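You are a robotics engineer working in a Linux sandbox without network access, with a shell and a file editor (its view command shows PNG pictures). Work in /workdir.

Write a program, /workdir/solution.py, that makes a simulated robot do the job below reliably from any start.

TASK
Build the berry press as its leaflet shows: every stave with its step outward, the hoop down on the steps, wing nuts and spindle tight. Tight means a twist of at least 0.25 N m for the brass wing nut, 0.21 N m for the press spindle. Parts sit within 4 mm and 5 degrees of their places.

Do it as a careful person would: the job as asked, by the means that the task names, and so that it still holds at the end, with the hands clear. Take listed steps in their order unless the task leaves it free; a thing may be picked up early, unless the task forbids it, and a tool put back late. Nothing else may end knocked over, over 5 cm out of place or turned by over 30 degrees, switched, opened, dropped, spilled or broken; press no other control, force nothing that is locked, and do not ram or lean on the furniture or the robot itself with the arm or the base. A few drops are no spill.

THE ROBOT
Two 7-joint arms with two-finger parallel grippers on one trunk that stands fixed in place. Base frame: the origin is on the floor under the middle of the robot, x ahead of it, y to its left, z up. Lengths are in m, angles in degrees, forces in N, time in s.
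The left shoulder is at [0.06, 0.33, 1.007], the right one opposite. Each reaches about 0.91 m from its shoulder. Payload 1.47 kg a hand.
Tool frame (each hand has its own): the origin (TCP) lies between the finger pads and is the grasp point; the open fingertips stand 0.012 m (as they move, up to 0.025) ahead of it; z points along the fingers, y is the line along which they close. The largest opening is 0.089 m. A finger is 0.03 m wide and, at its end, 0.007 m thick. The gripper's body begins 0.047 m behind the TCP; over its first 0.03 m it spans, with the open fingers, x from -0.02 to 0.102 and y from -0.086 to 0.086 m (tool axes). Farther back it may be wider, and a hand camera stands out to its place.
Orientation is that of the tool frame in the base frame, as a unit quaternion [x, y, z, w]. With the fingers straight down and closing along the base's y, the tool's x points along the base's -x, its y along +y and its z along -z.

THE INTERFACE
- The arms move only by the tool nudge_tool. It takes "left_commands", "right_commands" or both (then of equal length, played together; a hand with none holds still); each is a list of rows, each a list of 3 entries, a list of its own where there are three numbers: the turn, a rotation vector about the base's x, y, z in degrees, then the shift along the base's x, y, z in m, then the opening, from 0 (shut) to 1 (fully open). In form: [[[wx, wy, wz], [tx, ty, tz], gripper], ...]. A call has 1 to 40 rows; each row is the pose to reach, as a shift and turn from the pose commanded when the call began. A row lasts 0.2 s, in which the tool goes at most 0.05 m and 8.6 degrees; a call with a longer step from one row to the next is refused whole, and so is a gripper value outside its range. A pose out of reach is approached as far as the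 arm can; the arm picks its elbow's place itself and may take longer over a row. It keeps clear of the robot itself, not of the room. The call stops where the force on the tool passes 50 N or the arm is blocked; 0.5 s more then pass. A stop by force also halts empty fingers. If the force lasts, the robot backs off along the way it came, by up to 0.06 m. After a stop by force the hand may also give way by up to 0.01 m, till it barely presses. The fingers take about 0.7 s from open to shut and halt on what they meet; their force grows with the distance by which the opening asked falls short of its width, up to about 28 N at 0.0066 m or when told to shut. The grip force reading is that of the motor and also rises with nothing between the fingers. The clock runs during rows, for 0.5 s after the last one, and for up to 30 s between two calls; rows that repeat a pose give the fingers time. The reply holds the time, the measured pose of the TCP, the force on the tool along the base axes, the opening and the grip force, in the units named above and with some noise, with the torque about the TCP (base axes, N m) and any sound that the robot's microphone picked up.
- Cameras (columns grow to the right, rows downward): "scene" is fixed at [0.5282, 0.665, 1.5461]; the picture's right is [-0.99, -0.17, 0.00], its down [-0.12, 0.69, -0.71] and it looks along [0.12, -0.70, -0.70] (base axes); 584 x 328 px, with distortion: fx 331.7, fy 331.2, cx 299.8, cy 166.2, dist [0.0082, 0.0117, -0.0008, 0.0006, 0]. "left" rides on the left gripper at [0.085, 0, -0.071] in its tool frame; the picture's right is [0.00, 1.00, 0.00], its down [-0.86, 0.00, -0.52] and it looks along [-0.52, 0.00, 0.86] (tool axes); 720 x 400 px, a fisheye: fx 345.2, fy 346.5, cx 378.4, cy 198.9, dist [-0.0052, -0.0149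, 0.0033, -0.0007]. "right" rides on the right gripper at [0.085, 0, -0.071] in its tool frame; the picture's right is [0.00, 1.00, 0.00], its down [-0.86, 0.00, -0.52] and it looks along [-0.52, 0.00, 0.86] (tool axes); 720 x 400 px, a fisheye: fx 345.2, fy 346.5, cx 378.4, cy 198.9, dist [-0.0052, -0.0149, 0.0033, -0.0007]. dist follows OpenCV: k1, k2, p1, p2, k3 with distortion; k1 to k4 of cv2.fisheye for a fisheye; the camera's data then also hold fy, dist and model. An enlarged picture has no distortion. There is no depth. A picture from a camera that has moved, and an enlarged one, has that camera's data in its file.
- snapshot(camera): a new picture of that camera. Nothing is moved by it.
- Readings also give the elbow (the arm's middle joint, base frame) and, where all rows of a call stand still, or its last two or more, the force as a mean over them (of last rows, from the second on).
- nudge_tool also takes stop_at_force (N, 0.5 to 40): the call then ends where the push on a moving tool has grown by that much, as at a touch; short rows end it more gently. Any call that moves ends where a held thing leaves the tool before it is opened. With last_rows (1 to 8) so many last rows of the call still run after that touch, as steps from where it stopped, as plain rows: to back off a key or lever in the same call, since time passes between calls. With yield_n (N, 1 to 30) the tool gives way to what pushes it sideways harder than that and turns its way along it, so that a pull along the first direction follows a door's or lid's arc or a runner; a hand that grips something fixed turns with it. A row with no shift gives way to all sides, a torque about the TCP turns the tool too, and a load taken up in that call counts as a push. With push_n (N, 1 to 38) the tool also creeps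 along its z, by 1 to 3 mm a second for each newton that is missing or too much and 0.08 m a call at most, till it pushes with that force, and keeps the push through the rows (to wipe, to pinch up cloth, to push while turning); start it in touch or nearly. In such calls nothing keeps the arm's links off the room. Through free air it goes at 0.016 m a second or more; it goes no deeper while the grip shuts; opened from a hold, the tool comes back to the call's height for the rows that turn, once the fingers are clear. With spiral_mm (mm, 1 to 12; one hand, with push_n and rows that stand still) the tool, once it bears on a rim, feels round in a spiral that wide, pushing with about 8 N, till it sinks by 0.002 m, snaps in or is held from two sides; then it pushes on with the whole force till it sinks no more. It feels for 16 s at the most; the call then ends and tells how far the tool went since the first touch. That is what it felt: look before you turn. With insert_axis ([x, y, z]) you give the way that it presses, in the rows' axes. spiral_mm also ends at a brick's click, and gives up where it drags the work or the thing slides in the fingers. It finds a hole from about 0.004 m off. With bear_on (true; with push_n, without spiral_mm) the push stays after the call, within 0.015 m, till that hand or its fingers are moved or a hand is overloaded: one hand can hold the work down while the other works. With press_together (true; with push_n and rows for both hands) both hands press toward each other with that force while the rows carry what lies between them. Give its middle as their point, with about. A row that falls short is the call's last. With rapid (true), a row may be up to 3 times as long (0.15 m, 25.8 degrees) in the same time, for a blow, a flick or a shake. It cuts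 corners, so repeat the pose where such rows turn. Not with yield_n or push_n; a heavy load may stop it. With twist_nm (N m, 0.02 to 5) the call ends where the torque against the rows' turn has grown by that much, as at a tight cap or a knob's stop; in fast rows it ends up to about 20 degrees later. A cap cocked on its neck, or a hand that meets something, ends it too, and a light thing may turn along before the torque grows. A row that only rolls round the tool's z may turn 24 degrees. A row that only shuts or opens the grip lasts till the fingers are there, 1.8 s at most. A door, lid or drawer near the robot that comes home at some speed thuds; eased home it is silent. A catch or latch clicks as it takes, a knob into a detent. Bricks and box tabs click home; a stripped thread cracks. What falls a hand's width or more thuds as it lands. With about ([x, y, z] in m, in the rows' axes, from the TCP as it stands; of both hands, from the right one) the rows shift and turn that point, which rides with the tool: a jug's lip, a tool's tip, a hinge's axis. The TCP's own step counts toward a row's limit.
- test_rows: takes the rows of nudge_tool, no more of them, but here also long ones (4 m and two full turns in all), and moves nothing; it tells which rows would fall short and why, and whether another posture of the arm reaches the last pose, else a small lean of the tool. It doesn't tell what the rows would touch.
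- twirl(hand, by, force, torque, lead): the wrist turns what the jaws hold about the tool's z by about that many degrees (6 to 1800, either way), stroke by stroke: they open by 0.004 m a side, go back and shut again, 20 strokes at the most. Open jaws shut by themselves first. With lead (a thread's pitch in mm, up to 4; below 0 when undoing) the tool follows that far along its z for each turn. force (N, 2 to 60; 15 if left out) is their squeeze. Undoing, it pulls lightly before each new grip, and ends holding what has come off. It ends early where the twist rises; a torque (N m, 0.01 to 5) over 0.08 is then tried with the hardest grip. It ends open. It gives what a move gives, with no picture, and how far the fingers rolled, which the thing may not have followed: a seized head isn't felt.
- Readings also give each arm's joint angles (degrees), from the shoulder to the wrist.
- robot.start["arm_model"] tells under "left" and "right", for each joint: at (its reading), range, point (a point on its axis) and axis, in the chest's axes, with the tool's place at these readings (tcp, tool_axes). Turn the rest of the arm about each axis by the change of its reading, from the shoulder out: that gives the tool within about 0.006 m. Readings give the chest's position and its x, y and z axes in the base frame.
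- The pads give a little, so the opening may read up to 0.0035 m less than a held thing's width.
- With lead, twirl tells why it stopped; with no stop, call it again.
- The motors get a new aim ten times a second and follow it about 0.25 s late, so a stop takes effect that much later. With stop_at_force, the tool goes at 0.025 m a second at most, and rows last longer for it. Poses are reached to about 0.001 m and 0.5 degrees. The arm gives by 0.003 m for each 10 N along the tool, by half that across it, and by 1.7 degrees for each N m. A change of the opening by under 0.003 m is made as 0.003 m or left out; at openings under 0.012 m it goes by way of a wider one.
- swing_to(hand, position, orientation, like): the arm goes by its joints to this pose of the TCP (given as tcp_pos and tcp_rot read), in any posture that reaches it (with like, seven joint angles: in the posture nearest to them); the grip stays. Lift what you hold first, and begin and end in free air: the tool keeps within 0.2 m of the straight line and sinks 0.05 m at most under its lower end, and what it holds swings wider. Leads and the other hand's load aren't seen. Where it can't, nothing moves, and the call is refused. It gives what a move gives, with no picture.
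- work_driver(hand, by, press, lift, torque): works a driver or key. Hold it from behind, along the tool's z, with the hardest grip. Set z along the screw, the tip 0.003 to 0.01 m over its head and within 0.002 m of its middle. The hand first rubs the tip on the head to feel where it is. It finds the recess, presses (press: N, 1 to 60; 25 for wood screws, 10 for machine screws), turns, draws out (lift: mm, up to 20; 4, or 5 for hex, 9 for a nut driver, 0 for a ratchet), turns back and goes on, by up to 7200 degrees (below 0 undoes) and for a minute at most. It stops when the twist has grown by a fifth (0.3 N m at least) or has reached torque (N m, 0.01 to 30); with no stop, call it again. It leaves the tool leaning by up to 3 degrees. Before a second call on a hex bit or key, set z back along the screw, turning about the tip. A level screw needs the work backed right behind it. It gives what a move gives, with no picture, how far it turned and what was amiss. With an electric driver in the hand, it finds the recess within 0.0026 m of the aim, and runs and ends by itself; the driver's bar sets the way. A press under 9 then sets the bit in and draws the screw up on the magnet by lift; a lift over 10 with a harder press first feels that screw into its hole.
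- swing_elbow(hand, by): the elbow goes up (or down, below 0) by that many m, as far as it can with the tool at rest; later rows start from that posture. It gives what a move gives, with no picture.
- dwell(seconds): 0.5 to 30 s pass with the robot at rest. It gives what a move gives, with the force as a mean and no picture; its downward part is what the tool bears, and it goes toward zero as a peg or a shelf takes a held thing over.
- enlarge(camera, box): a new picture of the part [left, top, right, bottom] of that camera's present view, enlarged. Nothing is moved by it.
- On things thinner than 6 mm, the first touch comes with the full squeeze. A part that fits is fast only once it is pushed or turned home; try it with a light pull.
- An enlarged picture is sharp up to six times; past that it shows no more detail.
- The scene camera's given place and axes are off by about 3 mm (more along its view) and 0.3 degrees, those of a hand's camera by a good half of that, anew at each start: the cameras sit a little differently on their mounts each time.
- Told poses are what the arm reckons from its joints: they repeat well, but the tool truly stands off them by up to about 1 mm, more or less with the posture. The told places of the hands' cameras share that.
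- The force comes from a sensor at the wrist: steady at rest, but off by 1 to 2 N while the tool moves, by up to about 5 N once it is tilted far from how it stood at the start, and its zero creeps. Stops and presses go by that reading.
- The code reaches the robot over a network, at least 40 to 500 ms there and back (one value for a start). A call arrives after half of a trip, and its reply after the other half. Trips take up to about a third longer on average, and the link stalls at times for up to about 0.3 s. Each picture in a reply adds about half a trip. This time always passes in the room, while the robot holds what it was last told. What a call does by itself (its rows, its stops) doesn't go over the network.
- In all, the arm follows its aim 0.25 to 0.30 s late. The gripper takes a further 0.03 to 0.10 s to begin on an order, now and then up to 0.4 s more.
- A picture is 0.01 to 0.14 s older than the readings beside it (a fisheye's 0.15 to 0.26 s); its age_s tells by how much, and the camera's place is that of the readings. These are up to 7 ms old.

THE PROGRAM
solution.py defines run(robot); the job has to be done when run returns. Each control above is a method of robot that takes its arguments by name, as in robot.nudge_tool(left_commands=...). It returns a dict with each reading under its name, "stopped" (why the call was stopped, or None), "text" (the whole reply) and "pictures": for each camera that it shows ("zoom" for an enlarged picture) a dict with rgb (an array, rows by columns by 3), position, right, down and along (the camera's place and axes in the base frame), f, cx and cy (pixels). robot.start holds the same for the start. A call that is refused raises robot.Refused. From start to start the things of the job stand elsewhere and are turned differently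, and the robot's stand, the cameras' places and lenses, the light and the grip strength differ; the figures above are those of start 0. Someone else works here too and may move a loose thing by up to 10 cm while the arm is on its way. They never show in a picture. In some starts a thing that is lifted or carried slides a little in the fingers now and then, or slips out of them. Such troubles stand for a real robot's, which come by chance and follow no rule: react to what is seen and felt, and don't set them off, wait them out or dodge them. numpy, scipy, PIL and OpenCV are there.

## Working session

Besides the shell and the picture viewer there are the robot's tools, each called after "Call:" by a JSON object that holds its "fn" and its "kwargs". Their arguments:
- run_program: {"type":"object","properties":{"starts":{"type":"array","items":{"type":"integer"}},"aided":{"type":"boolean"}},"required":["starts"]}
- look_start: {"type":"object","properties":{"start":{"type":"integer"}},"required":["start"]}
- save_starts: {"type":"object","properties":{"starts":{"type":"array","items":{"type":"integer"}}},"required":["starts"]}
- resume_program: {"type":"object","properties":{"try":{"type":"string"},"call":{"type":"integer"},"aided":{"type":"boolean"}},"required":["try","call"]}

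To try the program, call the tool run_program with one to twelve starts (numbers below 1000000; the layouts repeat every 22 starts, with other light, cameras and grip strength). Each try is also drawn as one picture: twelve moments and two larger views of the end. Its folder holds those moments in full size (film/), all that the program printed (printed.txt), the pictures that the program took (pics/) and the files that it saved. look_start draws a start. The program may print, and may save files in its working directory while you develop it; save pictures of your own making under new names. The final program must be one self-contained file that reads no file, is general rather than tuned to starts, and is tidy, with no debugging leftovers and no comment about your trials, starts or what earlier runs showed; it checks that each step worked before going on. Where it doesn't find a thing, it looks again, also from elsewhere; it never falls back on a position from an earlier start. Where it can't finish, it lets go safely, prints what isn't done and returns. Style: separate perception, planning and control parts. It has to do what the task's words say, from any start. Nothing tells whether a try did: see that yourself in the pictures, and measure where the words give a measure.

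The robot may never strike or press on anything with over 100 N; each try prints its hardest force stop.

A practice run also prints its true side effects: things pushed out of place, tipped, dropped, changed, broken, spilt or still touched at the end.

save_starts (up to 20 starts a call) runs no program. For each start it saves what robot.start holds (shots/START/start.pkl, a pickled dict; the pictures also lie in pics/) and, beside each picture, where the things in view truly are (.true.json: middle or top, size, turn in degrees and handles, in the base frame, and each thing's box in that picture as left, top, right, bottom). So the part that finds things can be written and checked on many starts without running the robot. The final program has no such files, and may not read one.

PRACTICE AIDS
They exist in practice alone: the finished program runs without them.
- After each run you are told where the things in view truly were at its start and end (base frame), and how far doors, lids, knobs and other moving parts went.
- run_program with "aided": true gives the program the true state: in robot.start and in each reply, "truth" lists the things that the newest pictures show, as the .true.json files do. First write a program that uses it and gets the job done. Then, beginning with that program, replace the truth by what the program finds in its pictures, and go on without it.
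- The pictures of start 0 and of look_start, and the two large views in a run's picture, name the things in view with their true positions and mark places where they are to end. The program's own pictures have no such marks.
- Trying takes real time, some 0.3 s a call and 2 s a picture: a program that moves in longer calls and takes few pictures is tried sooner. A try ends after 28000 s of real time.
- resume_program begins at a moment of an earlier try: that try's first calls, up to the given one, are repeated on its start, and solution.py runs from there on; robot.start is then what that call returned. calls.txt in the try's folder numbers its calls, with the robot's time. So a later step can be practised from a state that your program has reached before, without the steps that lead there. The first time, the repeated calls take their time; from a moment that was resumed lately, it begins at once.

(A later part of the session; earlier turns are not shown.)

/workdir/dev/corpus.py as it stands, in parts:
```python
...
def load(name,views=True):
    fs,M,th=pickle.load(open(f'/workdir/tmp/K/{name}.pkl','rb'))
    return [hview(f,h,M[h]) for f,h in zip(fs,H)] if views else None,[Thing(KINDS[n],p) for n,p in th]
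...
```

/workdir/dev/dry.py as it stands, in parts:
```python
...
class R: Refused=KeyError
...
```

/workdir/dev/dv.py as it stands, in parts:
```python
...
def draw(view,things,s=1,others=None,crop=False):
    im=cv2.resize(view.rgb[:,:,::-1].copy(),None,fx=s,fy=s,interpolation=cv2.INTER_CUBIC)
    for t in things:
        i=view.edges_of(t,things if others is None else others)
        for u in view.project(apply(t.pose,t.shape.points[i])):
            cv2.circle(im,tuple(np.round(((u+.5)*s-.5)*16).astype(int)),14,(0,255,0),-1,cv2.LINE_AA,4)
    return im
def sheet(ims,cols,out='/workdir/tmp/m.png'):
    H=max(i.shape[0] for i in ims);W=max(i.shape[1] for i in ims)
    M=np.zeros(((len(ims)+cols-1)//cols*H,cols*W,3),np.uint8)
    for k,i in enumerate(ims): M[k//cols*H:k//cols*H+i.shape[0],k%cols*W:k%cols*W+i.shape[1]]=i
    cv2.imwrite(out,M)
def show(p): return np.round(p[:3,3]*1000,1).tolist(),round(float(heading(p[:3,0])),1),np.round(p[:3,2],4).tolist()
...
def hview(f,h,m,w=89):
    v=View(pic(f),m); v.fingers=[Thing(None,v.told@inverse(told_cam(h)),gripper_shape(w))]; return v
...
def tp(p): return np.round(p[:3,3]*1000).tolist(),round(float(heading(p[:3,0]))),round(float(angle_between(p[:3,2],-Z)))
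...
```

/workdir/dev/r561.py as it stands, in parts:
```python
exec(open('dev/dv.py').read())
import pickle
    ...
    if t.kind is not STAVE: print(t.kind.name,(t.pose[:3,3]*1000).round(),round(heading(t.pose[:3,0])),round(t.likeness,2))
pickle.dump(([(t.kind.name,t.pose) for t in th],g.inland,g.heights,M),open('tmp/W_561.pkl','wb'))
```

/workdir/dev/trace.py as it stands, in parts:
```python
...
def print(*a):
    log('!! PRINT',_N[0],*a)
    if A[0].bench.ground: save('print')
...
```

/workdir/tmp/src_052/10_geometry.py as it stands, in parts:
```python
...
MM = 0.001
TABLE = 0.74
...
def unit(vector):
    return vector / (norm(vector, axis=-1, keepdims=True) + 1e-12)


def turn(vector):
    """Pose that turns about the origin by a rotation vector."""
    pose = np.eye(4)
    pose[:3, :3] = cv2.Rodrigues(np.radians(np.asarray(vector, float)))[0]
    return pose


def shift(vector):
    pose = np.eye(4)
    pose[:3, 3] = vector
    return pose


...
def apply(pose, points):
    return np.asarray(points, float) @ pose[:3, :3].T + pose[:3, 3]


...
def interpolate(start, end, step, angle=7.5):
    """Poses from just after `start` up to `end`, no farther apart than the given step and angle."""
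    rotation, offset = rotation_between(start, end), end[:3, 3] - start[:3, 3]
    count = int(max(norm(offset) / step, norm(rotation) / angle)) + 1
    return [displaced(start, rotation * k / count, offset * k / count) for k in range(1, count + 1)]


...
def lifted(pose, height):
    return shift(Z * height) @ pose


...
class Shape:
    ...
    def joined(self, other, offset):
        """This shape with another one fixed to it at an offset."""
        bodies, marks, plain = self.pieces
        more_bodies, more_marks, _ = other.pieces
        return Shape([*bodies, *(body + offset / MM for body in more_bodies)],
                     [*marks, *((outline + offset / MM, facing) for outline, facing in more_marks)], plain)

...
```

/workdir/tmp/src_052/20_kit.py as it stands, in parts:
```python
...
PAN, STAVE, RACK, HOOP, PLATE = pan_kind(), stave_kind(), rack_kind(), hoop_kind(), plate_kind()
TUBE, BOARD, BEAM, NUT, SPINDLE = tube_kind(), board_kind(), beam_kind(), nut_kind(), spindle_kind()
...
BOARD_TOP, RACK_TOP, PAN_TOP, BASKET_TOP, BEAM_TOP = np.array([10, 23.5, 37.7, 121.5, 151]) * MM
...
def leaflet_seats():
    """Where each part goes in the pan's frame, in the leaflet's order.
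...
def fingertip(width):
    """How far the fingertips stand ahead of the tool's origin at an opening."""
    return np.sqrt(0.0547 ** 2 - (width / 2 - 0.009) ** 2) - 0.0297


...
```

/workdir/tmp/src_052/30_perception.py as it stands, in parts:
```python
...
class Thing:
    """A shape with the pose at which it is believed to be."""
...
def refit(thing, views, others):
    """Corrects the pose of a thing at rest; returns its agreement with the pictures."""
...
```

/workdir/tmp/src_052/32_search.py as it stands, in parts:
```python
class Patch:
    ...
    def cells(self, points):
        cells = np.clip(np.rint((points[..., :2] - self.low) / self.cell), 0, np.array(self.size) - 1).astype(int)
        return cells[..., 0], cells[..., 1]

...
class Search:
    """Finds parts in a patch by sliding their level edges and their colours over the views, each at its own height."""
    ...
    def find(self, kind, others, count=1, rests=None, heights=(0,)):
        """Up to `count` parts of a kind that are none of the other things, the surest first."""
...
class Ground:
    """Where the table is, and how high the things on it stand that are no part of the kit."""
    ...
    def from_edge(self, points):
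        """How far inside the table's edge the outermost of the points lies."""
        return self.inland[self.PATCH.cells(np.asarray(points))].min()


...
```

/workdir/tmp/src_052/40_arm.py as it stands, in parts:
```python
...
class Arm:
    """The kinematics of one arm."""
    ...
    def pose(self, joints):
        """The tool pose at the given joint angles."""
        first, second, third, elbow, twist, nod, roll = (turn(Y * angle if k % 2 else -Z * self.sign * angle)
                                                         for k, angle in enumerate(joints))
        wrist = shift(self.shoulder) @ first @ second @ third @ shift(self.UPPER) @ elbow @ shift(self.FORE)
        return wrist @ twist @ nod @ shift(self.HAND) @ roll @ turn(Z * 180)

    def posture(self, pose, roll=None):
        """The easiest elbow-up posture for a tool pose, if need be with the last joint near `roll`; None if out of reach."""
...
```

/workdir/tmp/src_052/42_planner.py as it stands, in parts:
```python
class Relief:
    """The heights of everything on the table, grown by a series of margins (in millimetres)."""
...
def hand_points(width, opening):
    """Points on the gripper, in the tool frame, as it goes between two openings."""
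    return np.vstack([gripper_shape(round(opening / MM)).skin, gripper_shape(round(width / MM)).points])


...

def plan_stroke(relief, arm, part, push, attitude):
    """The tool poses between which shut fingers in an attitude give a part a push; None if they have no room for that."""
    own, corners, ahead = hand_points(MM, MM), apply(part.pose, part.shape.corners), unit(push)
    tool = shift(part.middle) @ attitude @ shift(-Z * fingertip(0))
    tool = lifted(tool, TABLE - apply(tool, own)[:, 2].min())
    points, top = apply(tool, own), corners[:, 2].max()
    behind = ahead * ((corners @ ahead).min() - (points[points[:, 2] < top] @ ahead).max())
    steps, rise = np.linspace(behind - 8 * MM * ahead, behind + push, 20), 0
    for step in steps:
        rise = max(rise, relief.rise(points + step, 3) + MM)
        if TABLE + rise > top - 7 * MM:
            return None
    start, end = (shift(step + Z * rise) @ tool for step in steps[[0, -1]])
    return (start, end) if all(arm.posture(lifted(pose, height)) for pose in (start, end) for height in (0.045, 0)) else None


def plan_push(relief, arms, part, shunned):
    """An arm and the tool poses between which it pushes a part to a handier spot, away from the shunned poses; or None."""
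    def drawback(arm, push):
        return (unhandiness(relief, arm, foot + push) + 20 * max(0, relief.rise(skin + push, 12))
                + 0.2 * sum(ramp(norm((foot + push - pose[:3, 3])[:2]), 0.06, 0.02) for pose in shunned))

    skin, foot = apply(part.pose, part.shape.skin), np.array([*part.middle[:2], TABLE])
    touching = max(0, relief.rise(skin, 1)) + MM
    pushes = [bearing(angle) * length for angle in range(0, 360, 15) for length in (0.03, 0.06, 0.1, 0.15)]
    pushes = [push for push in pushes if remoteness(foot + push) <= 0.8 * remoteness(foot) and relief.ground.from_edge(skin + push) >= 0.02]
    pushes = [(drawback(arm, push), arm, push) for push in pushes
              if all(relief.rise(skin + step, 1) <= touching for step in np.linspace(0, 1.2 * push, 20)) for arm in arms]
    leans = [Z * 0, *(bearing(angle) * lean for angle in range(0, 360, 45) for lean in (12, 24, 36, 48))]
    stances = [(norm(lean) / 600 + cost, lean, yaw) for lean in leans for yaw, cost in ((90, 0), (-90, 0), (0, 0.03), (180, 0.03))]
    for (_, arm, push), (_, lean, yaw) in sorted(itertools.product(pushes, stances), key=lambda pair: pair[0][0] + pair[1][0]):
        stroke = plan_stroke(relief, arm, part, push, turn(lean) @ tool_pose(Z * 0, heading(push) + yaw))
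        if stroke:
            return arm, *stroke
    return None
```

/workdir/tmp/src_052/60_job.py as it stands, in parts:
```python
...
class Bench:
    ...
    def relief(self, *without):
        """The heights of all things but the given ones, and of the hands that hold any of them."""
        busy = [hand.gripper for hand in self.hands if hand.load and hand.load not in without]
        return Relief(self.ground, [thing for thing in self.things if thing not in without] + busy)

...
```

```bash
cd /workdir && cat src/32_search.py; grep -n "^def \|^class " src/30_perception.py
```

```text
class Patch:
    """A rectangle of the table, divided into square cells."""

    def __init__(self, low, high, cell):
        self.low, self.cell = np.array(low[:2], float), cell
        self.size = tuple(2 * np.ceil((np.array(high[:2]) - self.low) / cell / 2).astype(int))

    def points(self, z):
        cells = np.moveaxis(np.indices(self.size), 0, -1)
        return np.dstack([self.low + cells * self.cell, np.full(self.size, z)])

    def cells(self, points):
        cells = np.clip(np.rint((points[..., :2] - self.low) / self.cell), 0, np.array(self.size) - 1).astype(int)
        return cells[..., 0], cells[..., 1]

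    def flattened(self, view, image, z):
        """An image of the view as it would lie on the level z."""
        back = inverse(view.pose)
        plane = np.column_stack([back[:3, 1] * self.cell, back[:3, 0] * self.cell, apply(back, [*self.low, z])])
        lens = np.array([[view.focal, 0, view.centre[0]], [0, view.focal, view.centre[1]], [0, 0, 1]])
        return cv2.warpPerspective(image, lens @ plane, self.size[::-1], flags=cv2.INTER_LINEAR | cv2.WARP_INVERSE_MAP)


class Search:
    """Finds parts in a patch by sliding their level edges and their colours over the views, each at its own height."""

    DIRECTIONS = 8
    LAYER = 3 * MM
    BORDER = 76

    def __init__(self, views, low, high, ground=None):
        self.views, self.patch = views, Patch(np.maximum(low[:2], WORK_AREA[0]), high, MM)
        self.on_table = ground.inland[ground.PATCH.cells(self.patch.points(0)[::2, ::2])] > 0 if ground else True
        self.layers = {}

    def _mean(self, measure, level):
        """A measure of the views, averaged over those that show each spot of a level, in cells of 2 mm."""
        total, count = 0, 0.3
        for view in self.views:
            flatten = functools.partial(self.patch.flattened, view, z=TABLE + level * self.LAYER)
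            seen = cv2.erode(flatten(view.clear), None, iterations=2)[::2, ::2]
            total += np.array([cv2.dilate(image, None)[::2, ::2] * seen for image in measure(view, flatten)])
            count += seen.astype(np.float32)
        return np.pad(total / count, ((0, 0), (self.BORDER,) * 2, (self.BORDER,) * 2))

    def _edges(self, level):
        def directed(view, flatten):
            tone = flatten(view.tone)
            dx, dy = (cv2.Sobel(tone, cv2.CV_32F, *order, scale=1 / 8) for order in ((0, 1), (1, 0)))
            doubled = [cv2.transform(product, np.ones((1, 3))) for product in (dx * dx - dy * dy, 2 * dx * dy)]
            power = cv2.magnitude(*doubled)
            direction = np.rint(cv2.phase(*doubled) * self.DIRECTIONS / (2 * np.pi)).astype(np.uint8) % self.DIRECTIONS
            strength = power / (power + 0.04 ** 2)
            return [strength * (direction == k) for k in range(self.DIRECTIONS)]

        if level not in self.layers:
            edges = self._mean(directed, level)
            edges = np.maximum(edges, 0.7 * np.maximum(np.roll(edges, 1, 0), np.roll(edges, -1, 0)))
            self.layers[level] = np.rint(100 * edges - 60 * edges.mean(0)).astype(np.int8)
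        return self.layers[level]

    def _colour(self, colour, level):
        return self._mean(lambda view, flatten: [flatten(view.colours[colour]).astype(np.float32)], level)[0].astype(np.int8)

    def _levels(self, points, coarseness=1):
        return np.rint((points[:, 2] - TABLE) / self.LAYER / coarseness).astype(int) * coarseness

    def _slide(self, images, points, yaw):
        rows, columns = np.array(self.patch.size) // 2
        total = np.zeros((rows, columns), np.int16)
        for image, (row, column, _) in zip(images, np.rint(apply(turn(Z * yaw), points) / (2 * MM)).astype(int) + self.BORDER):
            total += image[row:row + rows, column:column + columns]
        return total / np.float32(100 * len(points))

    def guesses(self, kind, rest, count):
        """The likeliest poses, with scores, of a part that rests in the given way."""
        shape = kind.shape
        index = shape.outline(apply(inverse(rest), [0.003, 0.002, 3]))
        index = index[np.abs(shape.tangents[index] @ rest[2, :3]) < 0.7]
        index = np.random.default_rng(0).permutation(index)[:90]
        points, normals = apply(rest, shape.points[index]), heading(rest[:3, :3] @ shape.tangents[index].T) + 90
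        edges = [self._edges(level) for level in self._levels(points)]
        colour_layer = functools.cache(self._colour)
        paint = [([colour_layer(colour, level) for level in self._levels(apply(rest, dots), 2)], apply(rest, dots))
                 for colour, dots in kind.paint_at(rest)]
        period = kind.period if abs(rest[2, 2]) > 0.99 else 360
        best, best_yaw = np.zeros((2, *np.array(self.patch.size) // 2), np.float32)
        for yaw in np.linspace(0, period, int(np.radians(period) * norm(points[:, :2], axis=1).max() / (5 * MM)) + 1, endpoint=False):
            directions = np.rint((normals + yaw) * self.DIRECTIONS / 180).astype(int) % self.DIRECTIONS
            score = self._slide([layer[direction] for layer, direction in zip(edges, directions)], points, yaw)
            for images, dots in paint:
                score *= self._slide(images, dots, yaw)
            best_yaw[score > best] = yaw
            best = np.maximum(best, score)
        peaks = np.argwhere((best == cv2.dilate(best, np.ones((7, 7)))) & (best > 0.03) & self.on_table)
        peaks = peaks[np.argsort(-best[tuple(peaks.T)])[:count]]
        return [(best[tuple(peak)], shift([*self.patch.low + 2 * MM * peak, 0]) @ turn(Z * best_yaw[tuple(peak)]) @ rest) for peak in peaks]

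    def find(self, kind, others, count=1, rests=None, heights=(0,)):
        """Up to `count` parts of a kind that are none of the other things, the surest first."""
        guesses = [guess for rest in rests or kind.rests for height in heights
                   for guess in self.guesses(kind, lifted(rest, height), count + 5)]
        things = []
        for _, pose in sorted(guesses, key=lambda guess: -guess[0]):
            thing = Thing(kind, pose)
            rivals = sum(norm((thing.middle - other.middle)[:2]) < 20 * MM for other in things)
            if len(things) < 4 * count + 12 and rivals < 4 and can_lie(thing, others):
                things.append(thing)
        for thing in things:
            lean = 0.1 if thing.pose[2, 2] > 0.999 else 8
            fit_pose(thing, self.views, others, slack=(5, 5, 4, lean, lean, 8), finest=0.5 * MM)
            if lean > 1 or floats(thing, others):
                settle(thing, self.views, others)
            thing.likeness = likeness(thing, self.views, others) * novelty(thing, self.views, others)
        found = distinct(things)
        for seed in range(2 * (not rests and kind in SMALL_PARTS)):
            if sum(thing.likeness > SURE for thing in found) < count:
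                found = distinct(thing if thing.likeness > SURE else tumbled(thing, self.views, others, seed)
                                 for thing in found[:count + 4])
        return [thing for thing in found if thing.likeness > LEAST_LIKENESS][:count]


LEAST_LIKENESS, SURE = 0.33, 0.55
LEAST_AGREEMENT = 0.5
WORK_AREA = (0.44, -0.6), (1.0, 0.52)


def surest_first(things):
    return sorted(things, key=lambda thing: -thing.likeness)


def distinct(things):
    """The things, the surest first, without those that overlap a surer one."""
    kept = []
    for thing in surest_first(things):
        if not overlaps(thing, kept):
            kept.append(thing)
    return kept


def overlaps(thing, others):
    """Whether a good part of the thing would lie inside the others."""
    points = apply(thing.pose, np.vstack([dots for _, dots in thing.kind.paint]))
    return any((other.shape.distance(apply(inverse(other.pose), points)) < 0).mean() > 0.3
               or other.kind is thing.kind and norm((other.middle - thing.middle)[:2]) < 14 * MM
               for other in others if other is not thing)


def can_lie(thing, others):
    """Whether a thing would be neither inside the table or the others nor up in the air."""
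    return sunk(thing, []) < 8 * MM and not overlaps(thing, others) and not floats(thing, others, 11 * MM)


def share_shown(thing, view, others, discount=0.0):
    """How much of a thing's outline a view would show; what it would show against the other things is discounted."""
    rays = apply(thing.pose, thing.shape.points[view.edges_of(thing, others)]) - view.eye
    backed = view.hidden(view.eye + rays * (TABLE - view.eye[2]) / rays[:, 2:], others).sum() if discount else 0
    return (len(rays) - discount * backed) / max(1, len(thing.shape.outline(apply(inverse(thing.pose), view.eye))))


def novelty(thing, views, others):
    """From 1 for a thing that has its edges to itself in the views, to 0 for one that borrows them from the other things."""
    borrowed = [[False]]
    for view in views:
        pixels, along = view.trace(thing, view.edges_of(thing, others))
        borrowed.append(np.zeros(len(pixels), bool))
        for other in view.things_toward([thing.middle], others, thing.shape.radius):
            known, known_along = view.trace(other, view.edges_of(other, []))
            apart_by = known - pixels[:, None]
            across = np.abs((apart_by * along[:, None, ::-1] * [1, -1]).sum(2))
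            borrowed[-1] |= ((across < 2) & (norm(apart_by, axis=2) < 4) & (np.abs(along @ known_along.T) > 0.95)).any(1)
    return ramp(np.concatenate(borrowed).mean(), 0.9, 0.2)


def likeness(thing, views, others):
    """How well the views bear out both the edges and the colours of a thing, from 0 to 1; what is mostly hidden counts for less."""
    others = [other for other in others if other is not thing]
    shares = []
    for colour, points in thing.kind.paint_at(thing.pose):
        points, samples = apply(thing.pose, points), [[0]]
        for view in views:
            pixels = view.project(points)
            pixels = np.rint(pixels[view.covers(pixels) & ~view.hidden(points, [*others, *view.fingers])]).astype(int)
            samples.append(view.colours[colour][pixels[:, 1], pixels[:, 0]])
        shares.append(np.concatenate(samples).mean())
    shown = sum(share_shown(thing, view, others, 0.5) for view in views)
    return agreement(thing, views, others, 0.7 * MM) * min(1, min(shares) / 80) * ramp(shown, 0.2, 1)


def tumbled(thing, views, others, seed):
    """The best fit for a thing that may lean on something in any attitude; its colours narrow the attitudes down."""
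    def colouring(attitudes, middles):
        shares = 1
        for (colour, dots), view in itertools.product(thing.kind.paint, views):
            points = (dots - thing.shape.middle) @ attitudes.transpose(0, 2, 1) + middles[:, None]
            shares *= 1 + sample_image(view.colours[colour], view.project(points)).mean(1) / 100
        return shares

    views = [view for view in views if view.covers(view.project(thing.middle))]
    chance, poses = np.random.default_rng(seed), []
    for attitude in Rotation.from_quat(chance.normal(size=(150, 4))).as_matrix():
        middle = thing.middle
        for spread in (1, 0.5, 0.25, 0.15):
            attitudes = Rotation.from_rotvec(chance.normal(0, 20 * spread, (150, 3)), degrees=True).as_matrix() @ attitude
            middles = middle + chance.normal(0, 5 * MM * spread, (150, 3))
            k = np.argmax(colouring(attitudes, middles))
            attitude, middle = attitudes[k], middles[k]
        poses.append(frame(middle - attitude @ thing.shape.middle, attitude[:, 1], attitude[:, 2]))
    trials = [thing.at(thing.pose) for _ in range(3)]
    for k, trial in enumerate(trials):
        best_fit(trial, poses[k::3], views, others, (5, 5, 5, 15, 15, 15))
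        trial.likeness = likeness(trial, views, others) * novelty(trial, views, others)
    return surest_first([thing, *(trial for trial in trials if can_lie(trial, others))])[0]


class Ground:
    """Where the table is, and how high the things on it stand that are no part of the kit."""

    PATCH = Patch((0.3, -0.75), (1.1, 0.65), 4 * MM)

    def __init__(self, views, things):
        seen, brown, bare, foreign, white = np.zeros((5, *self.PATCH.size))
        kit = np.zeros(self.PATCH.size, np.uint8)
        for thing in things:
            kit[self.PATCH.cells(thing.middle)] = 1
        kit = self._filled(cv2.convexHull(cv2.findNonZero(kit)))
        for view in views:
            visible = self.PATCH.flattened(view, view.clear * view.beside(things, 9), TABLE) > 0
            hues = self.PATCH.flattened(view, cv2.blur(cv2.merge(view.hues()), (5, 5)), TABLE)
            if (visible & kit).any():
                light, redness, yellowness = cv2.split(hues - np.median(hues[visible & kit], 0))
                seen += visible
                brown += visible & (np.hypot(redness + 0.12 * light, yellowness + 0.12 * light) < 0.09)
                bare += visible & (np.hypot(redness, yellowness) < 0.1) & (light > -0.9) & (light < 0.25)
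                foreign += visible & ((np.hypot(redness, yellowness) > 0.2) | (light > 0.55))
                white += visible & (light > 0.25) & (redness + yellowness < -0.2) & (yellowness < 0.5 * redness)
        wood = cv2.morphologyEx((brown >= 0.6 * seen).astype(np.uint8), cv2.MORPH_OPEN, disc(5)) * (seen > 0) | kit
        labels = cv2.connectedComponents(wood)[1]
        corners = cv2.boxPoints(cv2.minAreaRect(cv2.findNonZero(wood * (labels == np.bincount(labels[kit]).argmax()))))
        table = self._filled(np.rint(corners).astype(np.int32))
        self.inland = cv2.distanceTransform(table.astype(np.uint8), cv2.DIST_L2, 5) * self.PATCH.cell
        bare = np.where(cv2.dilate(kit.astype(np.uint8), disc(12)), np.maximum(brown, bare), bare)
        blots = cv2.connectedComponents(cv2.morphologyEx((bare < 0.2 * seen).astype(np.uint8) * table, cv2.MORPH_OPEN, disc(2)))[1]
        large = np.bincount(blots.ravel())[blots] * self.PATCH.cell ** 2 > 0.015
        clutter = (np.isin(blots, blots[foreign > 0.6 * seen]) | large) & (blots > 0)
        sheets = cv2.morphologyEx((white > 0.7 * seen).astype(np.uint8), cv2.MORPH_OPEN, disc(1))
        sheets = cv2.morphologyEx(cv2.morphologyEx(sheets, cv2.MORPH_CLOSE, disc(10)), cv2.MORPH_OPEN, np.ones((2, 15)))
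        self.heights = TABLE + np.maximum(0.025 * clutter, self._leaning(sheets * cv2.dilate(table.astype(np.uint8), disc(8))))

    def _filled(self, corners):
        return cv2.fillConvexPoly(np.zeros(self.PATCH.size, np.uint8), corners, 1) > 0

    def _leaning(self, sheets):
        """Heights of leaflets that stand on their near edges and lean away from the robot."""
        behind = np.cumsum(np.maximum.accumulate(sheets * (self.PATCH.points(0)[..., 0] > 0.65)), 0) * self.PATCH.cell
        return np.minimum(2.5 * behind, 0.27)

    def from_edge(self, points):
        """How far inside the table's edge the outermost of the points lies."""
        return self.inland[self.PATCH.cells(np.asarray(points))].min()


def staves_in(rack, views, others):
    """The staves that stand in a rack, each turned the way that its step shows."""
    staves = [Thing(STAVE, levelled(rack.pose) @ shift(slot)) for slot in RACK_SLOTS]
    for stave in staves * 2:
        around = [other for other in [*others, rack, *staves] if other is not stave]
        ways = [Thing(STAVE, stave.pose @ turn(Z * angle)) for angle in (0, 180)]
        for way in ways:
            fit_pose(way, views, around, 2 * MM, (1, 1, 0.5, 0.3, 0.3, 1), finest=0.5 * MM)
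            way.likeness = likeness(way, views, around)
        best = surest_first(ways)[0]
        stave.pose, stave.likeness = best.pose, best.likeness
    return staves


def find_kit(views):
    """The things of the kit that overhead views show."""
    search, things = Search(views, *WORK_AREA), []
    for kind in (PAN, HOOP, PLATE, BEAM):
        things += search.find(kind, things, rests=kind.rests[:1])
    racks = [(rack, staves_in(rack, views, things)) for rack in search.find(RACK, things, 3)]
    for rack, staves in sorted(racks, key=lambda pair: -sum(stave.likeness for stave in pair[1]))[:2]:
        things += [rack, *(stave for stave in staves if stave.likeness > LEAST_LIKENESS)]
    things += search.find(BOARD, things)
    things += search.find(TUBE, things, 2, TUBE.rests[:1], [BOARD_TOP])
    things += search.find(SPINDLE, things, heights=[0, 0.7 * BOARD_TOP])
    things += search.find(NUT, things, 2, heights=[0, BOARD_TOP])
    for kind, count in missing_from(things).items():
        things += search.find(kind, things, count, heights=[0, BOARD_TOP])
    return things


def missing_from(things):
    short = {kind: count - sum(thing.kind is kind for thing in things) for kind, count in PARTS_LIST.items()}
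    return {kind: count for kind, count in short.items() if count > 0}


def track(search, movable, things, wanted):
    """Brings the wanted thing, and the other movable ones that a search's views show, up to date."""
    views, doubtful = search.views, []
    for thing in sorted(movable, key=lambda thing: thing.kind in PARTS_LIST):
        before, well_shown = thing.pose, any(share_shown(thing, view, things) > 0.6 for view in views)
        if thing is not wanted and not well_shown:
            continue
        thing.likeness = max((2 * refit(thing, views, things) - 0.9) * well_shown, likeness(thing, views, things))
        if thing.likeness < LEAST_LIKENESS:
            thing.pose = before
        if thing.kind not in PARTS_LIST:
            if thing.likeness < LEAST_LIKENESS:
                adopt(thing, search.find(thing.kind, [other for other in things if other is not thing]), LEAST_LIKENESS + 0.1)
            for rider in (other for other in movable if other.kind in PARTS_LIST):
                if thing.shape.distance(apply(inverse(before) @ rider.pose, rider.shape.corners)).min() < 2 * MM:
                    rider.pose = thing.pose @ inverse(before) @ rider.pose
        elif thing.likeness < SURE:
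            doubtful.append(thing)
    sure = [thing for thing in things if thing not in doubtful]
    for thing in surest_first(doubtful):
        if thing is wanted or thing.likeness < LEAST_LIKENESS:
            least = LEAST_LIKENESS + 0.1 if thing is wanted else SURE
            adopt(thing, search.find(thing.kind, sure, rests=thing.kind.rests[:1], heights=[0, BOARD_TOP]), least)
            adopt(thing, search.find(thing.kind, sure, heights=[0, BOARD_TOP, RACK_TOP, PAN_TOP]), least)
            # The top of the basket is easily taken for a stave that lies there.
            adopt(thing, search.find(thing.kind, sure, heights=[BASKET_TOP, BEAM_TOP]), 0.72 if thing.kind is STAVE else least)
        sure.append(thing)


def adopt(thing, finds, least):
    """Gives a thing the pose of a find that is clearly more like it."""
    for find in finds:
        if find.likeness > max(thing.likeness + 0.1, least):
            thing.pose, thing.likeness = find.pose, find.likeness


5:class Thing:
24:class View:
109:def sample_image(image, pixels):
114:class EdgeMatch:
158:def match_edges(thing, views, others, reach):
163:def agreement(thing, views, others=(), width=0.5 * MM):
169:def fit_pose(thing, views, others=(), reach=4 * MM, slack=(10, 10, 10, 10, 10, 10), pivot=None, finest=0.25 * MM):
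198:def best_fit(thing, poses, views, others, slack, pivot=None):
207:def edges_shown(thing, views, others):
211:def sunk(thing, others):
218:def plausibility(thing, others):
223:def floats(thing, others, gap=2 * MM):
227:def shake(thing, views, others, gain):
245:def tell_ends(stave, views, others, margin):
257:def count_pockets(pan, views, others, slack):
266:def refit(thing, views, others):
284:def settle(thing, views, others):
302:def pinched(shape, hold):
309:def fit_held(thing, tool, opening, views, others, grasped):
331:def fit_seated(thing, place, leeway, views, others):
342:def align(view, landmark, others):
352:def camera_mount(views):
```

```bash
cd /workdir && sed -n 255,300p src/30_perception.py; cat > dev/r561b.py <<'E'
exec(open('dev/dv.py').read())
import pickle
KINDS={k.name:k for k in (PAN,STAVE,RACK,HOOP,PLATE,TUBE,BOARD,BEAM,NUT,SPINDLE)}
th,inl,h,M=pickle.load(open('tmp/W_561.pkl','rb'))
P='runs/052_start561/kept/'
V={n:hview(P+'%d_zoom.png'%n,'right',M['right'],w) for n,w in ((500,60),(502,60),(510,89),(512,89))}
pan=Thing(PAN,shift([.607,.0445,TABLE])@turn(Z*-58)); things=[pan]
for s in leaflet_seats()[:18]: things.append(Thing(s.kind,pan.pose@s.pose))
nb=len(things)
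things+=[Thing(KINDS[k],p) for k,p in th if k in('rack','board','spindle')]
S=Search([V[510],V[512]],np.array([.44,-.35]),np.array([.7,-.1]))
nut=S.find(NUT,things,heights=[0,BOARD_TOP,RACK_TOP])[0]; things.append(nut)
print(show(nut.pose),nut.likeness,apply(nut.pose,nut.shape.corners)[:,2].max()-TABLE,apply(nut.pose,nut.shape.corners)[:,2].min()-TABLE)
print(refit(nut,[V[500],V[502]],things)); print(show(nut.pose),nut.pose[:3,0],apply(nut.pose,nut.shape.corners)[:,2].max()-TABLE,apply(nut.pose,nut.shape.corners)[:,2].min()-TABLE)
pickle.dump(([(t.kind.name,t.pose,0<k<nb) for k,t in enumerate(things) if t.kind is not BEAM],inl.astype(np.float16),h.astype(np.float32),[(M[s],.0888,None,None) for s in('left','right')]),open('tmp/s561.pkl','wb'))
sheet([draw(V[n],things) for n in (500,502,510,512)],2)
E
time python dev/r561b.py
```

```text
def count_pockets(pan, views, others, slack):
    """Turns the pan on by whole pockets if its lugs and rods then fit clearly better; returns its agreement."""
    score, turned = agreement(pan, views, others), pan.at(pan.pose)
    poses = [pan.pose @ turn(Z * 30 * pockets) for pockets in (-2, -1, 1, 2)]
    if best_fit(turned, poses, views, [other for other in others if other is not pan], slack) > score + 0.06:
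        pan.pose = turned.pose
    return agreement(pan, views, others)


def refit(thing, views, others):
    """Corrects the pose of a thing at rest; returns its agreement with the pictures."""
    pose = lifted(thing.pose, max(0, TABLE - apply(thing.pose, thing.shape.corners)[:, 2].min()))
    rolls = np.arange(-12, 13, 4) if thing.kind.period else np.zeros(1)
    if is_upright(pose):
        slack = (4, 4, 0.5, 0.2, 0.2, 4)
        score = best_fit(thing, [pose @ turn(Z * roll) for roll in rolls], views, others, slack)
        score = count_pockets(thing, views, others, slack) if thing.kind is PAN else score
        score = settle(thing, views, others) if floats(thing, others) else score
        return shake(thing, views, others, 0.15) if 0.4 < score < 0.75 and thing.kind in SMALL_PARTS else score
    pitched = [displaced(pose, pitch * np.cross(Z, pose[:3, 2]), 0) for pitch in (0, -4, 4)]
    best_fit(thing, [pose @ turn(2 * Z * roll) for pose in pitched for roll in rolls], views, others, (4, 4, 1.5, 5, 5, 5))
    shake(thing, views, others, 0.05)
    if thing.kind is STAVE:
        tell_ends(thing, views, others, 0)
    return settle(thing, views, others)


def settle(thing, views, others):
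    """Lays a thing on the table or the board in one of its rests, if that fits about as well; returns its agreement."""
    score, pivot, poses = agreement(thing, views, others), shift(thing.middle), []
    laid, others = thing.at(thing.pose), [other for other in others if other is not thing]
    sight, foot = min((view.eye - thing.middle for view in views), key=norm), [[*thing.middle[:2], TABLE + BOARD_TOP / 2]]
    top = TABLE + BOARD_TOP * any(other.kind is BOARD and other.shape.contains(apply(inverse(other.pose), foot)) for other in others)
    for rest, twin in itertools.product(thing.kind.rests, thing.kind.twins):
        up = thing.pose[:3, :3] @ (rest @ twin)[2, :3]
        pose = pivot @ turn(unit(np.cross(up, Z)) * angle_between(up, Z)) @ inverse(pivot) @ thing.pose
        gap = apply(pose, thing.shape.corners)[:, 2].min() - top
        if up[2] > 0.6 and abs(gap) < 12 * MM:
            poses += [shift(-sight / sight[2] * gap) @ pose, lifted(pose, -gap)]
    rival = best_fit(laid, poses, views, others, (4, 4, 0.1, 0.1, 0.1, 4)) if poses else 0
    if rival * plausibility(laid, others) ** 2 > 0.85 * score * plausibility(thing, others) ** 2:
        thing.move_to(laid.pose)
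    return max(score, rival)

([528.9, -213.3, 749.9], -48.4, [-0.7475, -0.6643, -0.0002]) 0.8124789535390764 0.019767062222351917 -8.013592743272291e-06
0.9708653029563513
([529.1, -213.1, 749.9], -48.2, [-0.7453, -0.6667, -0.0001]) [ 0.6284597  -0.70257603 -0.33380432] 0.01976371762253082 -1.0413656198582366e-05
real	0m3.464s
user	0m3.689s
sys	0m0.076s
```

View /workdir/tmp/m.png

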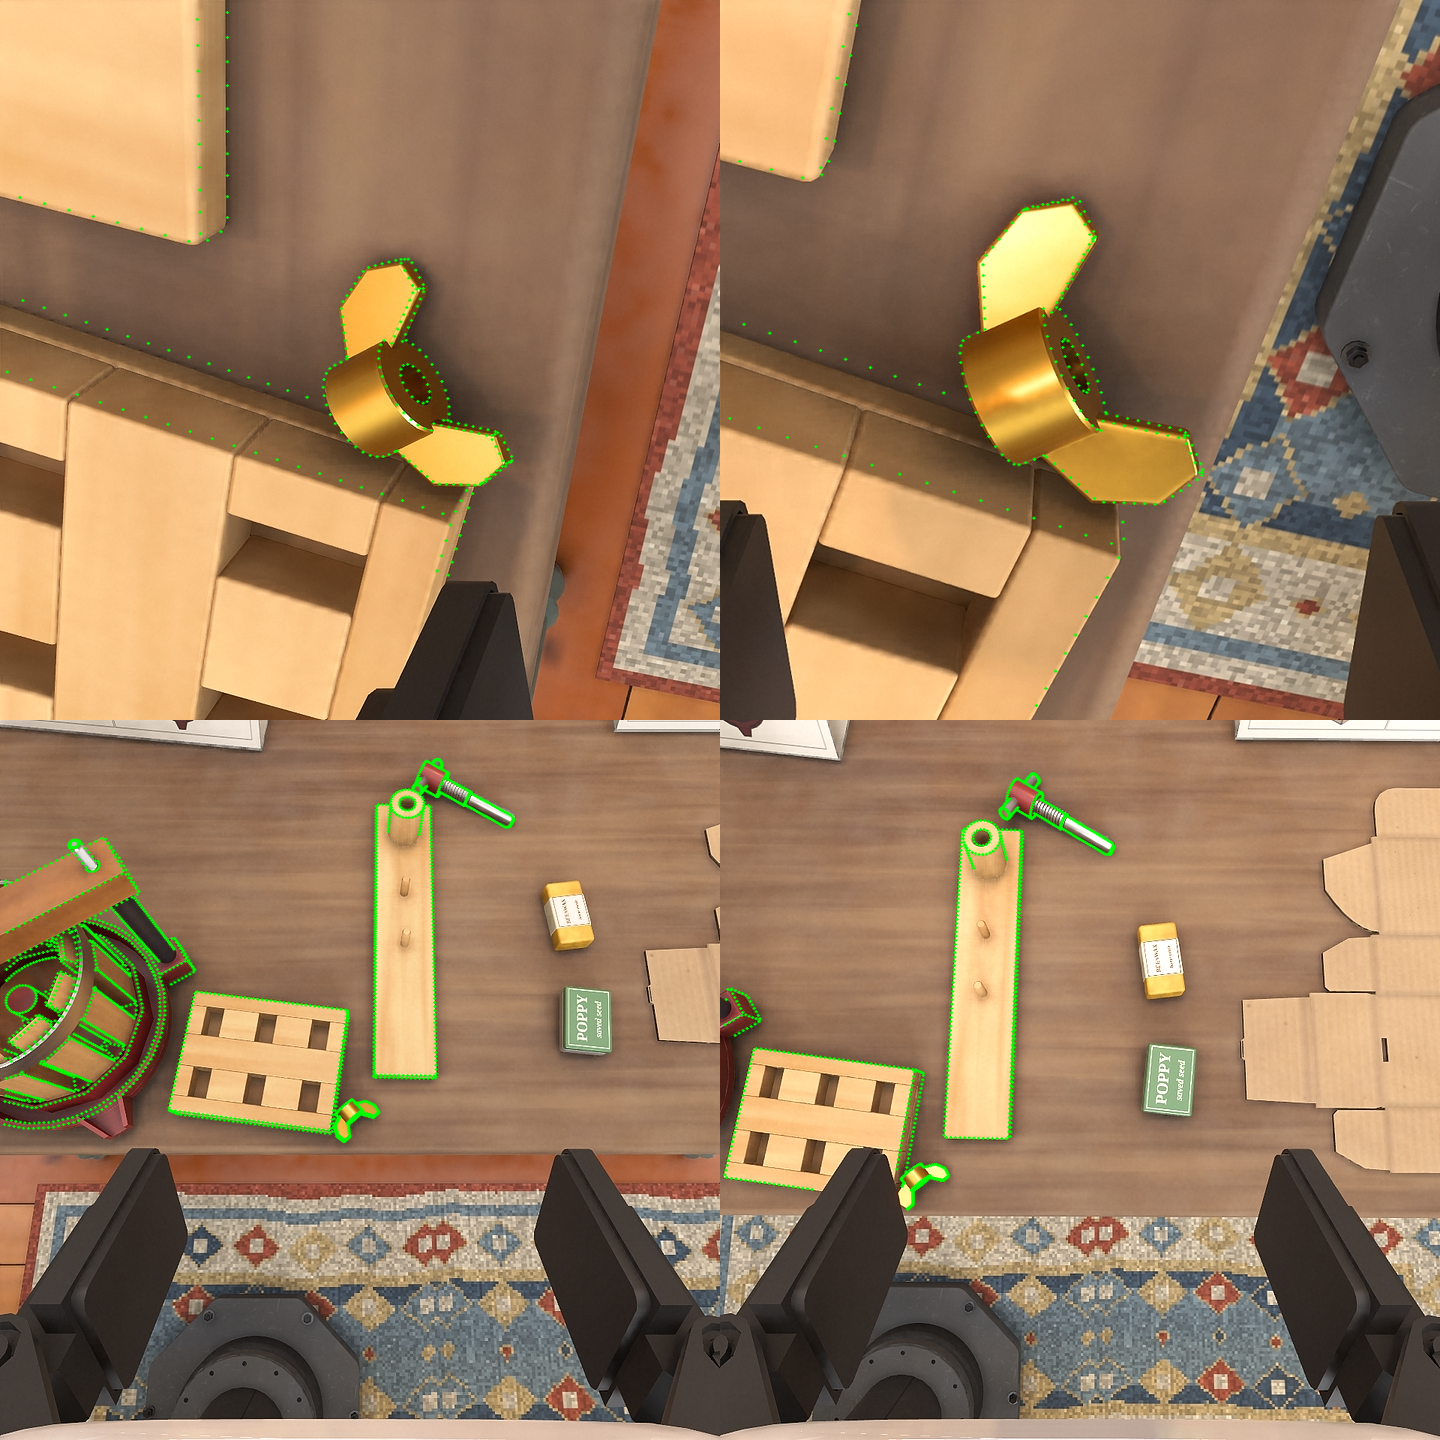

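```bash
cd /workdir && sed -n '30,80p' dev/dry.py; cat > dev/r561c.py <<'E'
exec(open('dev/dv.py').read())
import pickle
KINDS={k.name:k for k in (PAN,STAVE,RACK,HOOP,PLATE,TUBE,BOARD,BEAM,NUT,SPINDLE)}
th,inl,h,_=pickle.load(open('tmp/s561.pkl','rb'))
things=[Thing(KINDS[k],p) for k,p,_ in th]; things[0].shape=PAN.shape.joined(BEAM.shape,Z*.129); nut=things[-1]
g=Ground.__new__(Ground); g.inland,g.heights=inl.astype(float),h
arms=[Arm(s,[0,0,1.007]) for s in('left','right')]; R=Relief(g,things[:-1])
print('edge',g.from_edge(apply(nut.pose,nut.shape.skin)))
ims=[]; shun=[]
for k in range(3):
    t0=time.time(); arm,a,b=plan_push(R,arms,nut,shun); print(tp(a),tp(b),a[:3,2].round(2),time.time()-t0); shun+=[shift(nut.middle)] if len(sys.argv)<2 else [a]
    hh=np.clip((R.levels[0]-TABLE)/.13,0,1)**.5*255; im=cv2.cvtColor(hh.astype(np.uint8),cv2.COLOR_GRAY2BGR)
    im[cv2.resize(g.inland.astype(np.float32),hh.shape[::-1])<=0]=(90,0,0)
    for p,c in [(p,(0,90,0)) for p in interpolate(a,b,.001)]+[(a,(0,255,0)),(b,(255,255,0))]:
        q=apply(p,hand_points(MM,MM)); im[R.PATCH.cells(q[q[:,2]<TABLE+.02])]=c
    print('lowest',q[:,2].min()-TABLE)
    im[(*R.PATCH.cells(apply(nut.pose,nut.shape.skin)),2)]=255; r,c=R.PATCH.cells(nut.middle)
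    ims.append(cv2.resize(im[r-80:r+80,c-80:c+80][::-1,::-1],None,fx=3,fy=3,interpolation=0))
sheet(ims,3)
E
time python dev/r561c.py
```

```text
    return _g(s,part,t)
Handler.grasp=grasp
_fe=Handler.ferry; Handler.ferrying=0; Handler.ATTEMPTS=4
def ferry(s,*a):
    s.ferrying=1
    try: _fe(s,*a)
    finally: s.ferrying=0
Handler.ferry=ferry
class R: Refused=KeyError
def dry(L,edit=None,first=0):
    R.start={'chest position':[0,0,1.007],'pictures':{'left':1,'right':1}}
    for s in('left','right'): R.start.update({s+'_tcp_pos':[0,0,0],s+'_tcp_rot':[0,0,0,1],s+'_opening':.0888,s+'_ft_force':[0,0,0]})
    A=Assembly(R); b=A.bench; th,inl,h=pickle.load(open(f'/workdir/tmp/W_{L:02d}.pkl','rb')); b.ground=Ground.__new__(Ground); b.ground.inland,b.ground.heights=inl,h
    b.things=[Thing(KINDS[n],p) for n,p in th]; b.take_stock=lambda:None
    for h in b.hands: p=b.rest_pose(h); put(h,p,h.arm.posture(p).joints)
    if edit: edit(A)
    t0=time.process_time(); OUT.clear()
    try: A.build(); A.withdraw()
    except (Setback,Impasse) as e: print('FAILED',e,A.seats[0].name)
    except Exception: traceback.print_exc()
    sys.stdout.write('L%d %ds pan%s rod%d %s\n'%(L,time.process_time()-t0,(*(b.pan.pose[:2,3]*1000).astype(int).tolist(),int(heading(b.pan.pose[:3,0]))),1000*max(min(norm((r-a.shoulder)[:2]) for a in b.arms) for r in apply(b.pan.pose,RODS)),' '.join(k for k,_ in itertools.groupby(OUT)))); sys.stdout.flush()
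    return A
if __name__=='__main__' and 'dry' in sys.argv[0]:
    for L in sys.argv[1:]: dry(int(L))
edge 0.00800323486328125
([478.0, -77.0, 775.0], -72, 36) ([496.0, -143.0, 775.0], -72, 36) [-0.    0.59 -0.81] 0.20880961418151855
lowest 0.006349106552418715
([478.0, -77.0, 775.0], -72, 36) ([496.0, -143.0, 775.0], -72, 36) [-0.    0.59 -0.81] 0.16483187675476074
lowest 0.006349106552418715
([478.0, -77.0, 775.0], -72, 36) ([496.0, -143.0, 775.0], -72, 36) [-0.    0.59 -0.81] 0.16422748565673828
lowest 0.006349106552418715
real	0m1.401s
user	0m1.737s
sys	0m0.068s
```

View /workdir/tmp/m.png

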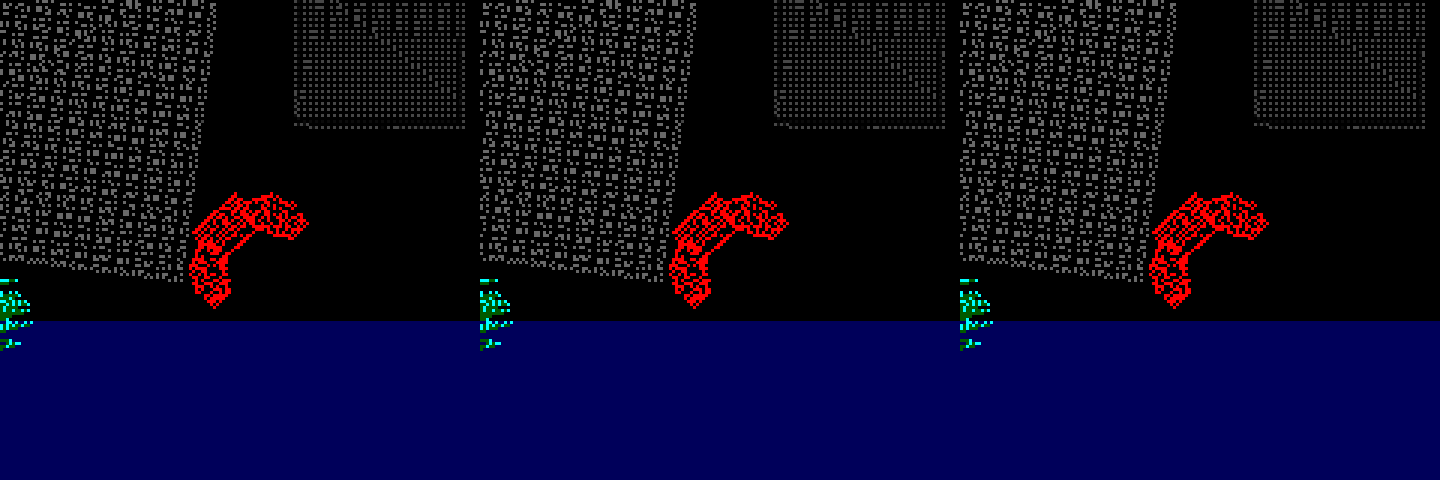

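```bash
cd /workdir && python - <<'E'
p='src/42_planner.py'; s=open(p).read()
old=s[s.index('def plan_stroke'):s.index('def plan_push')]
new='''def plan_stroke(relief, arm, part, push, attitude):
    """The tool poses between which shut fingers in an attitude, and nothing else of the hand, give a part a push; or None."""
    own, corners, ahead = hand_points(MM, MM), apply(part.pose, part.shape.corners), unit(push)
    tool = shift(part.middle) @ attitude @ shift(-Z * fingertip(0))
    tool = lifted(tool, TABLE - apply(tool, own)[:, 2].min())
    points, top = apply(tool, own), corners[:, 2].max()
    if own[points[:, 2] < top + 4 * MM, 0].max() > 0.05:
        return None
    behind = ahead * ((corners @ ahead).min() - (points[points[:, 2] < top] @ ahead).max())
    steps, rise = np.linspace(behind - 8 * MM * ahead, behind + push, 20), 0
    for step in steps:
        rise = max(rise, relief.rise(points + step, 3) + MM)
        if TABLE + rise > top - 7 * MM:
            return None
    start, end = (shift(step + Z * rise) @ tool for step in steps[[0, -1]])
    return (start, end) if all(arm.posture(lifted(pose, height)) for pose in (start, end) for height in (0.045, 0)) else None


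'''
s=s.replace(old,new); open(p,'w').write(s)
E
time python dev/r561c.py; cat dev/mischief.py | head -40
```

```text
edge 0.00800323486328125
([465.0, -143.0, 768.0], 21, 48) ([484.0, -175.0, 768.0], 21, 48) [ 0.    0.74 -0.67] 0.2156543731689453
lowest 0.0015000329017639258
([465.0, -143.0, 768.0], 21, 48) ([484.0, -175.0, 768.0], 21, 48) [ 0.    0.74 -0.67] 0.2419445514678955
lowest 0.0015000329017639258
([465.0, -143.0, 768.0], 21, 48) ([484.0, -175.0, 768.0], 21, 48) [ 0.    0.74 -0.67] 0.2765355110168457
lowest 0.0015000329017639258
# dev only: lets parts fall on the way, to rehearse the recovery paths
_R=[None]; _DONE=set()
_take=Handler.take; _travel=Bench.travel
def take(self,part,transfer):
    hand=_take(self,part,transfer); seat=self.bench.seats[0]
    if _R[0] is None: _R[0]=np.random.default_rng(int(abs(part.middle).sum()*1e7))
    hand.fall=None
    if part.kind is seat.kind and seat.name not in _DONE:
        _DONE.add(seat.name)
        if part.kind is not STAVE or _R[0].random()<.3: hand.fall=_R[0].uniform(0,.2)
    return hand
def travel(self,hand,end,again=False):
    if hand.load and getattr(hand,'fall',None) is not None:
        length,hand.fall=hand.fall,None
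        route=RoutePlanner(self.relief(hand.load),hand.arm,hand.points).best(hand.pose,hand.arm.within_reach(lifted(end,.01)),hand.reading('joint angles')[6])
        if route:
            ps=[p for pr in zip([hand.aim,*route],route) for p in interpolate(*pr,.01)]
            d=np.cumsum([apart(a,b) for a,b in zip(ps,ps[1:])]); k=min(np.searchsorted(d,length),len(ps)//2)
            hand.move(*ps[:k+1][::-3][::-1]); load,hand.load=hand.load,None
            log('!! DROP',_N[0],load.kind.name,_p(load.pose))
            hand.grip(min(hand.opening+.012,.088)); hand.move(*ps[k:][::-3][::-1]); hand.load=load; hand.grip(0)
    return _travel(self,hand,end,again)
Handler.take=take; Bench.travel=travel
_persist2=Handler.persist
def persist2(self,step,*a):
    if step.__name__=='tighten' and a[0].name in _SKIP: return
    try: _persist2(self,step,*a)
    except Impasse as e:
        print('IMPASSE',e)
        if not a or a[0].kind in (BEAM,TUBE): raise
        _SKIP.add(a[0].name); b=self.bench; A[0].withdraw()
        if step.__name__=='install':
            p=self.part if self.part and self.part.kind is a[0].kind and self.part not in b.built else b.loose(a[0].kind)[0]; b.built[p]=inverse(b.pan.pose)@p.pose
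_SKIP=set(); Handler.persist=persist2
real	0m1.550s
user	0m1.873s
sys	0m0.083s
```

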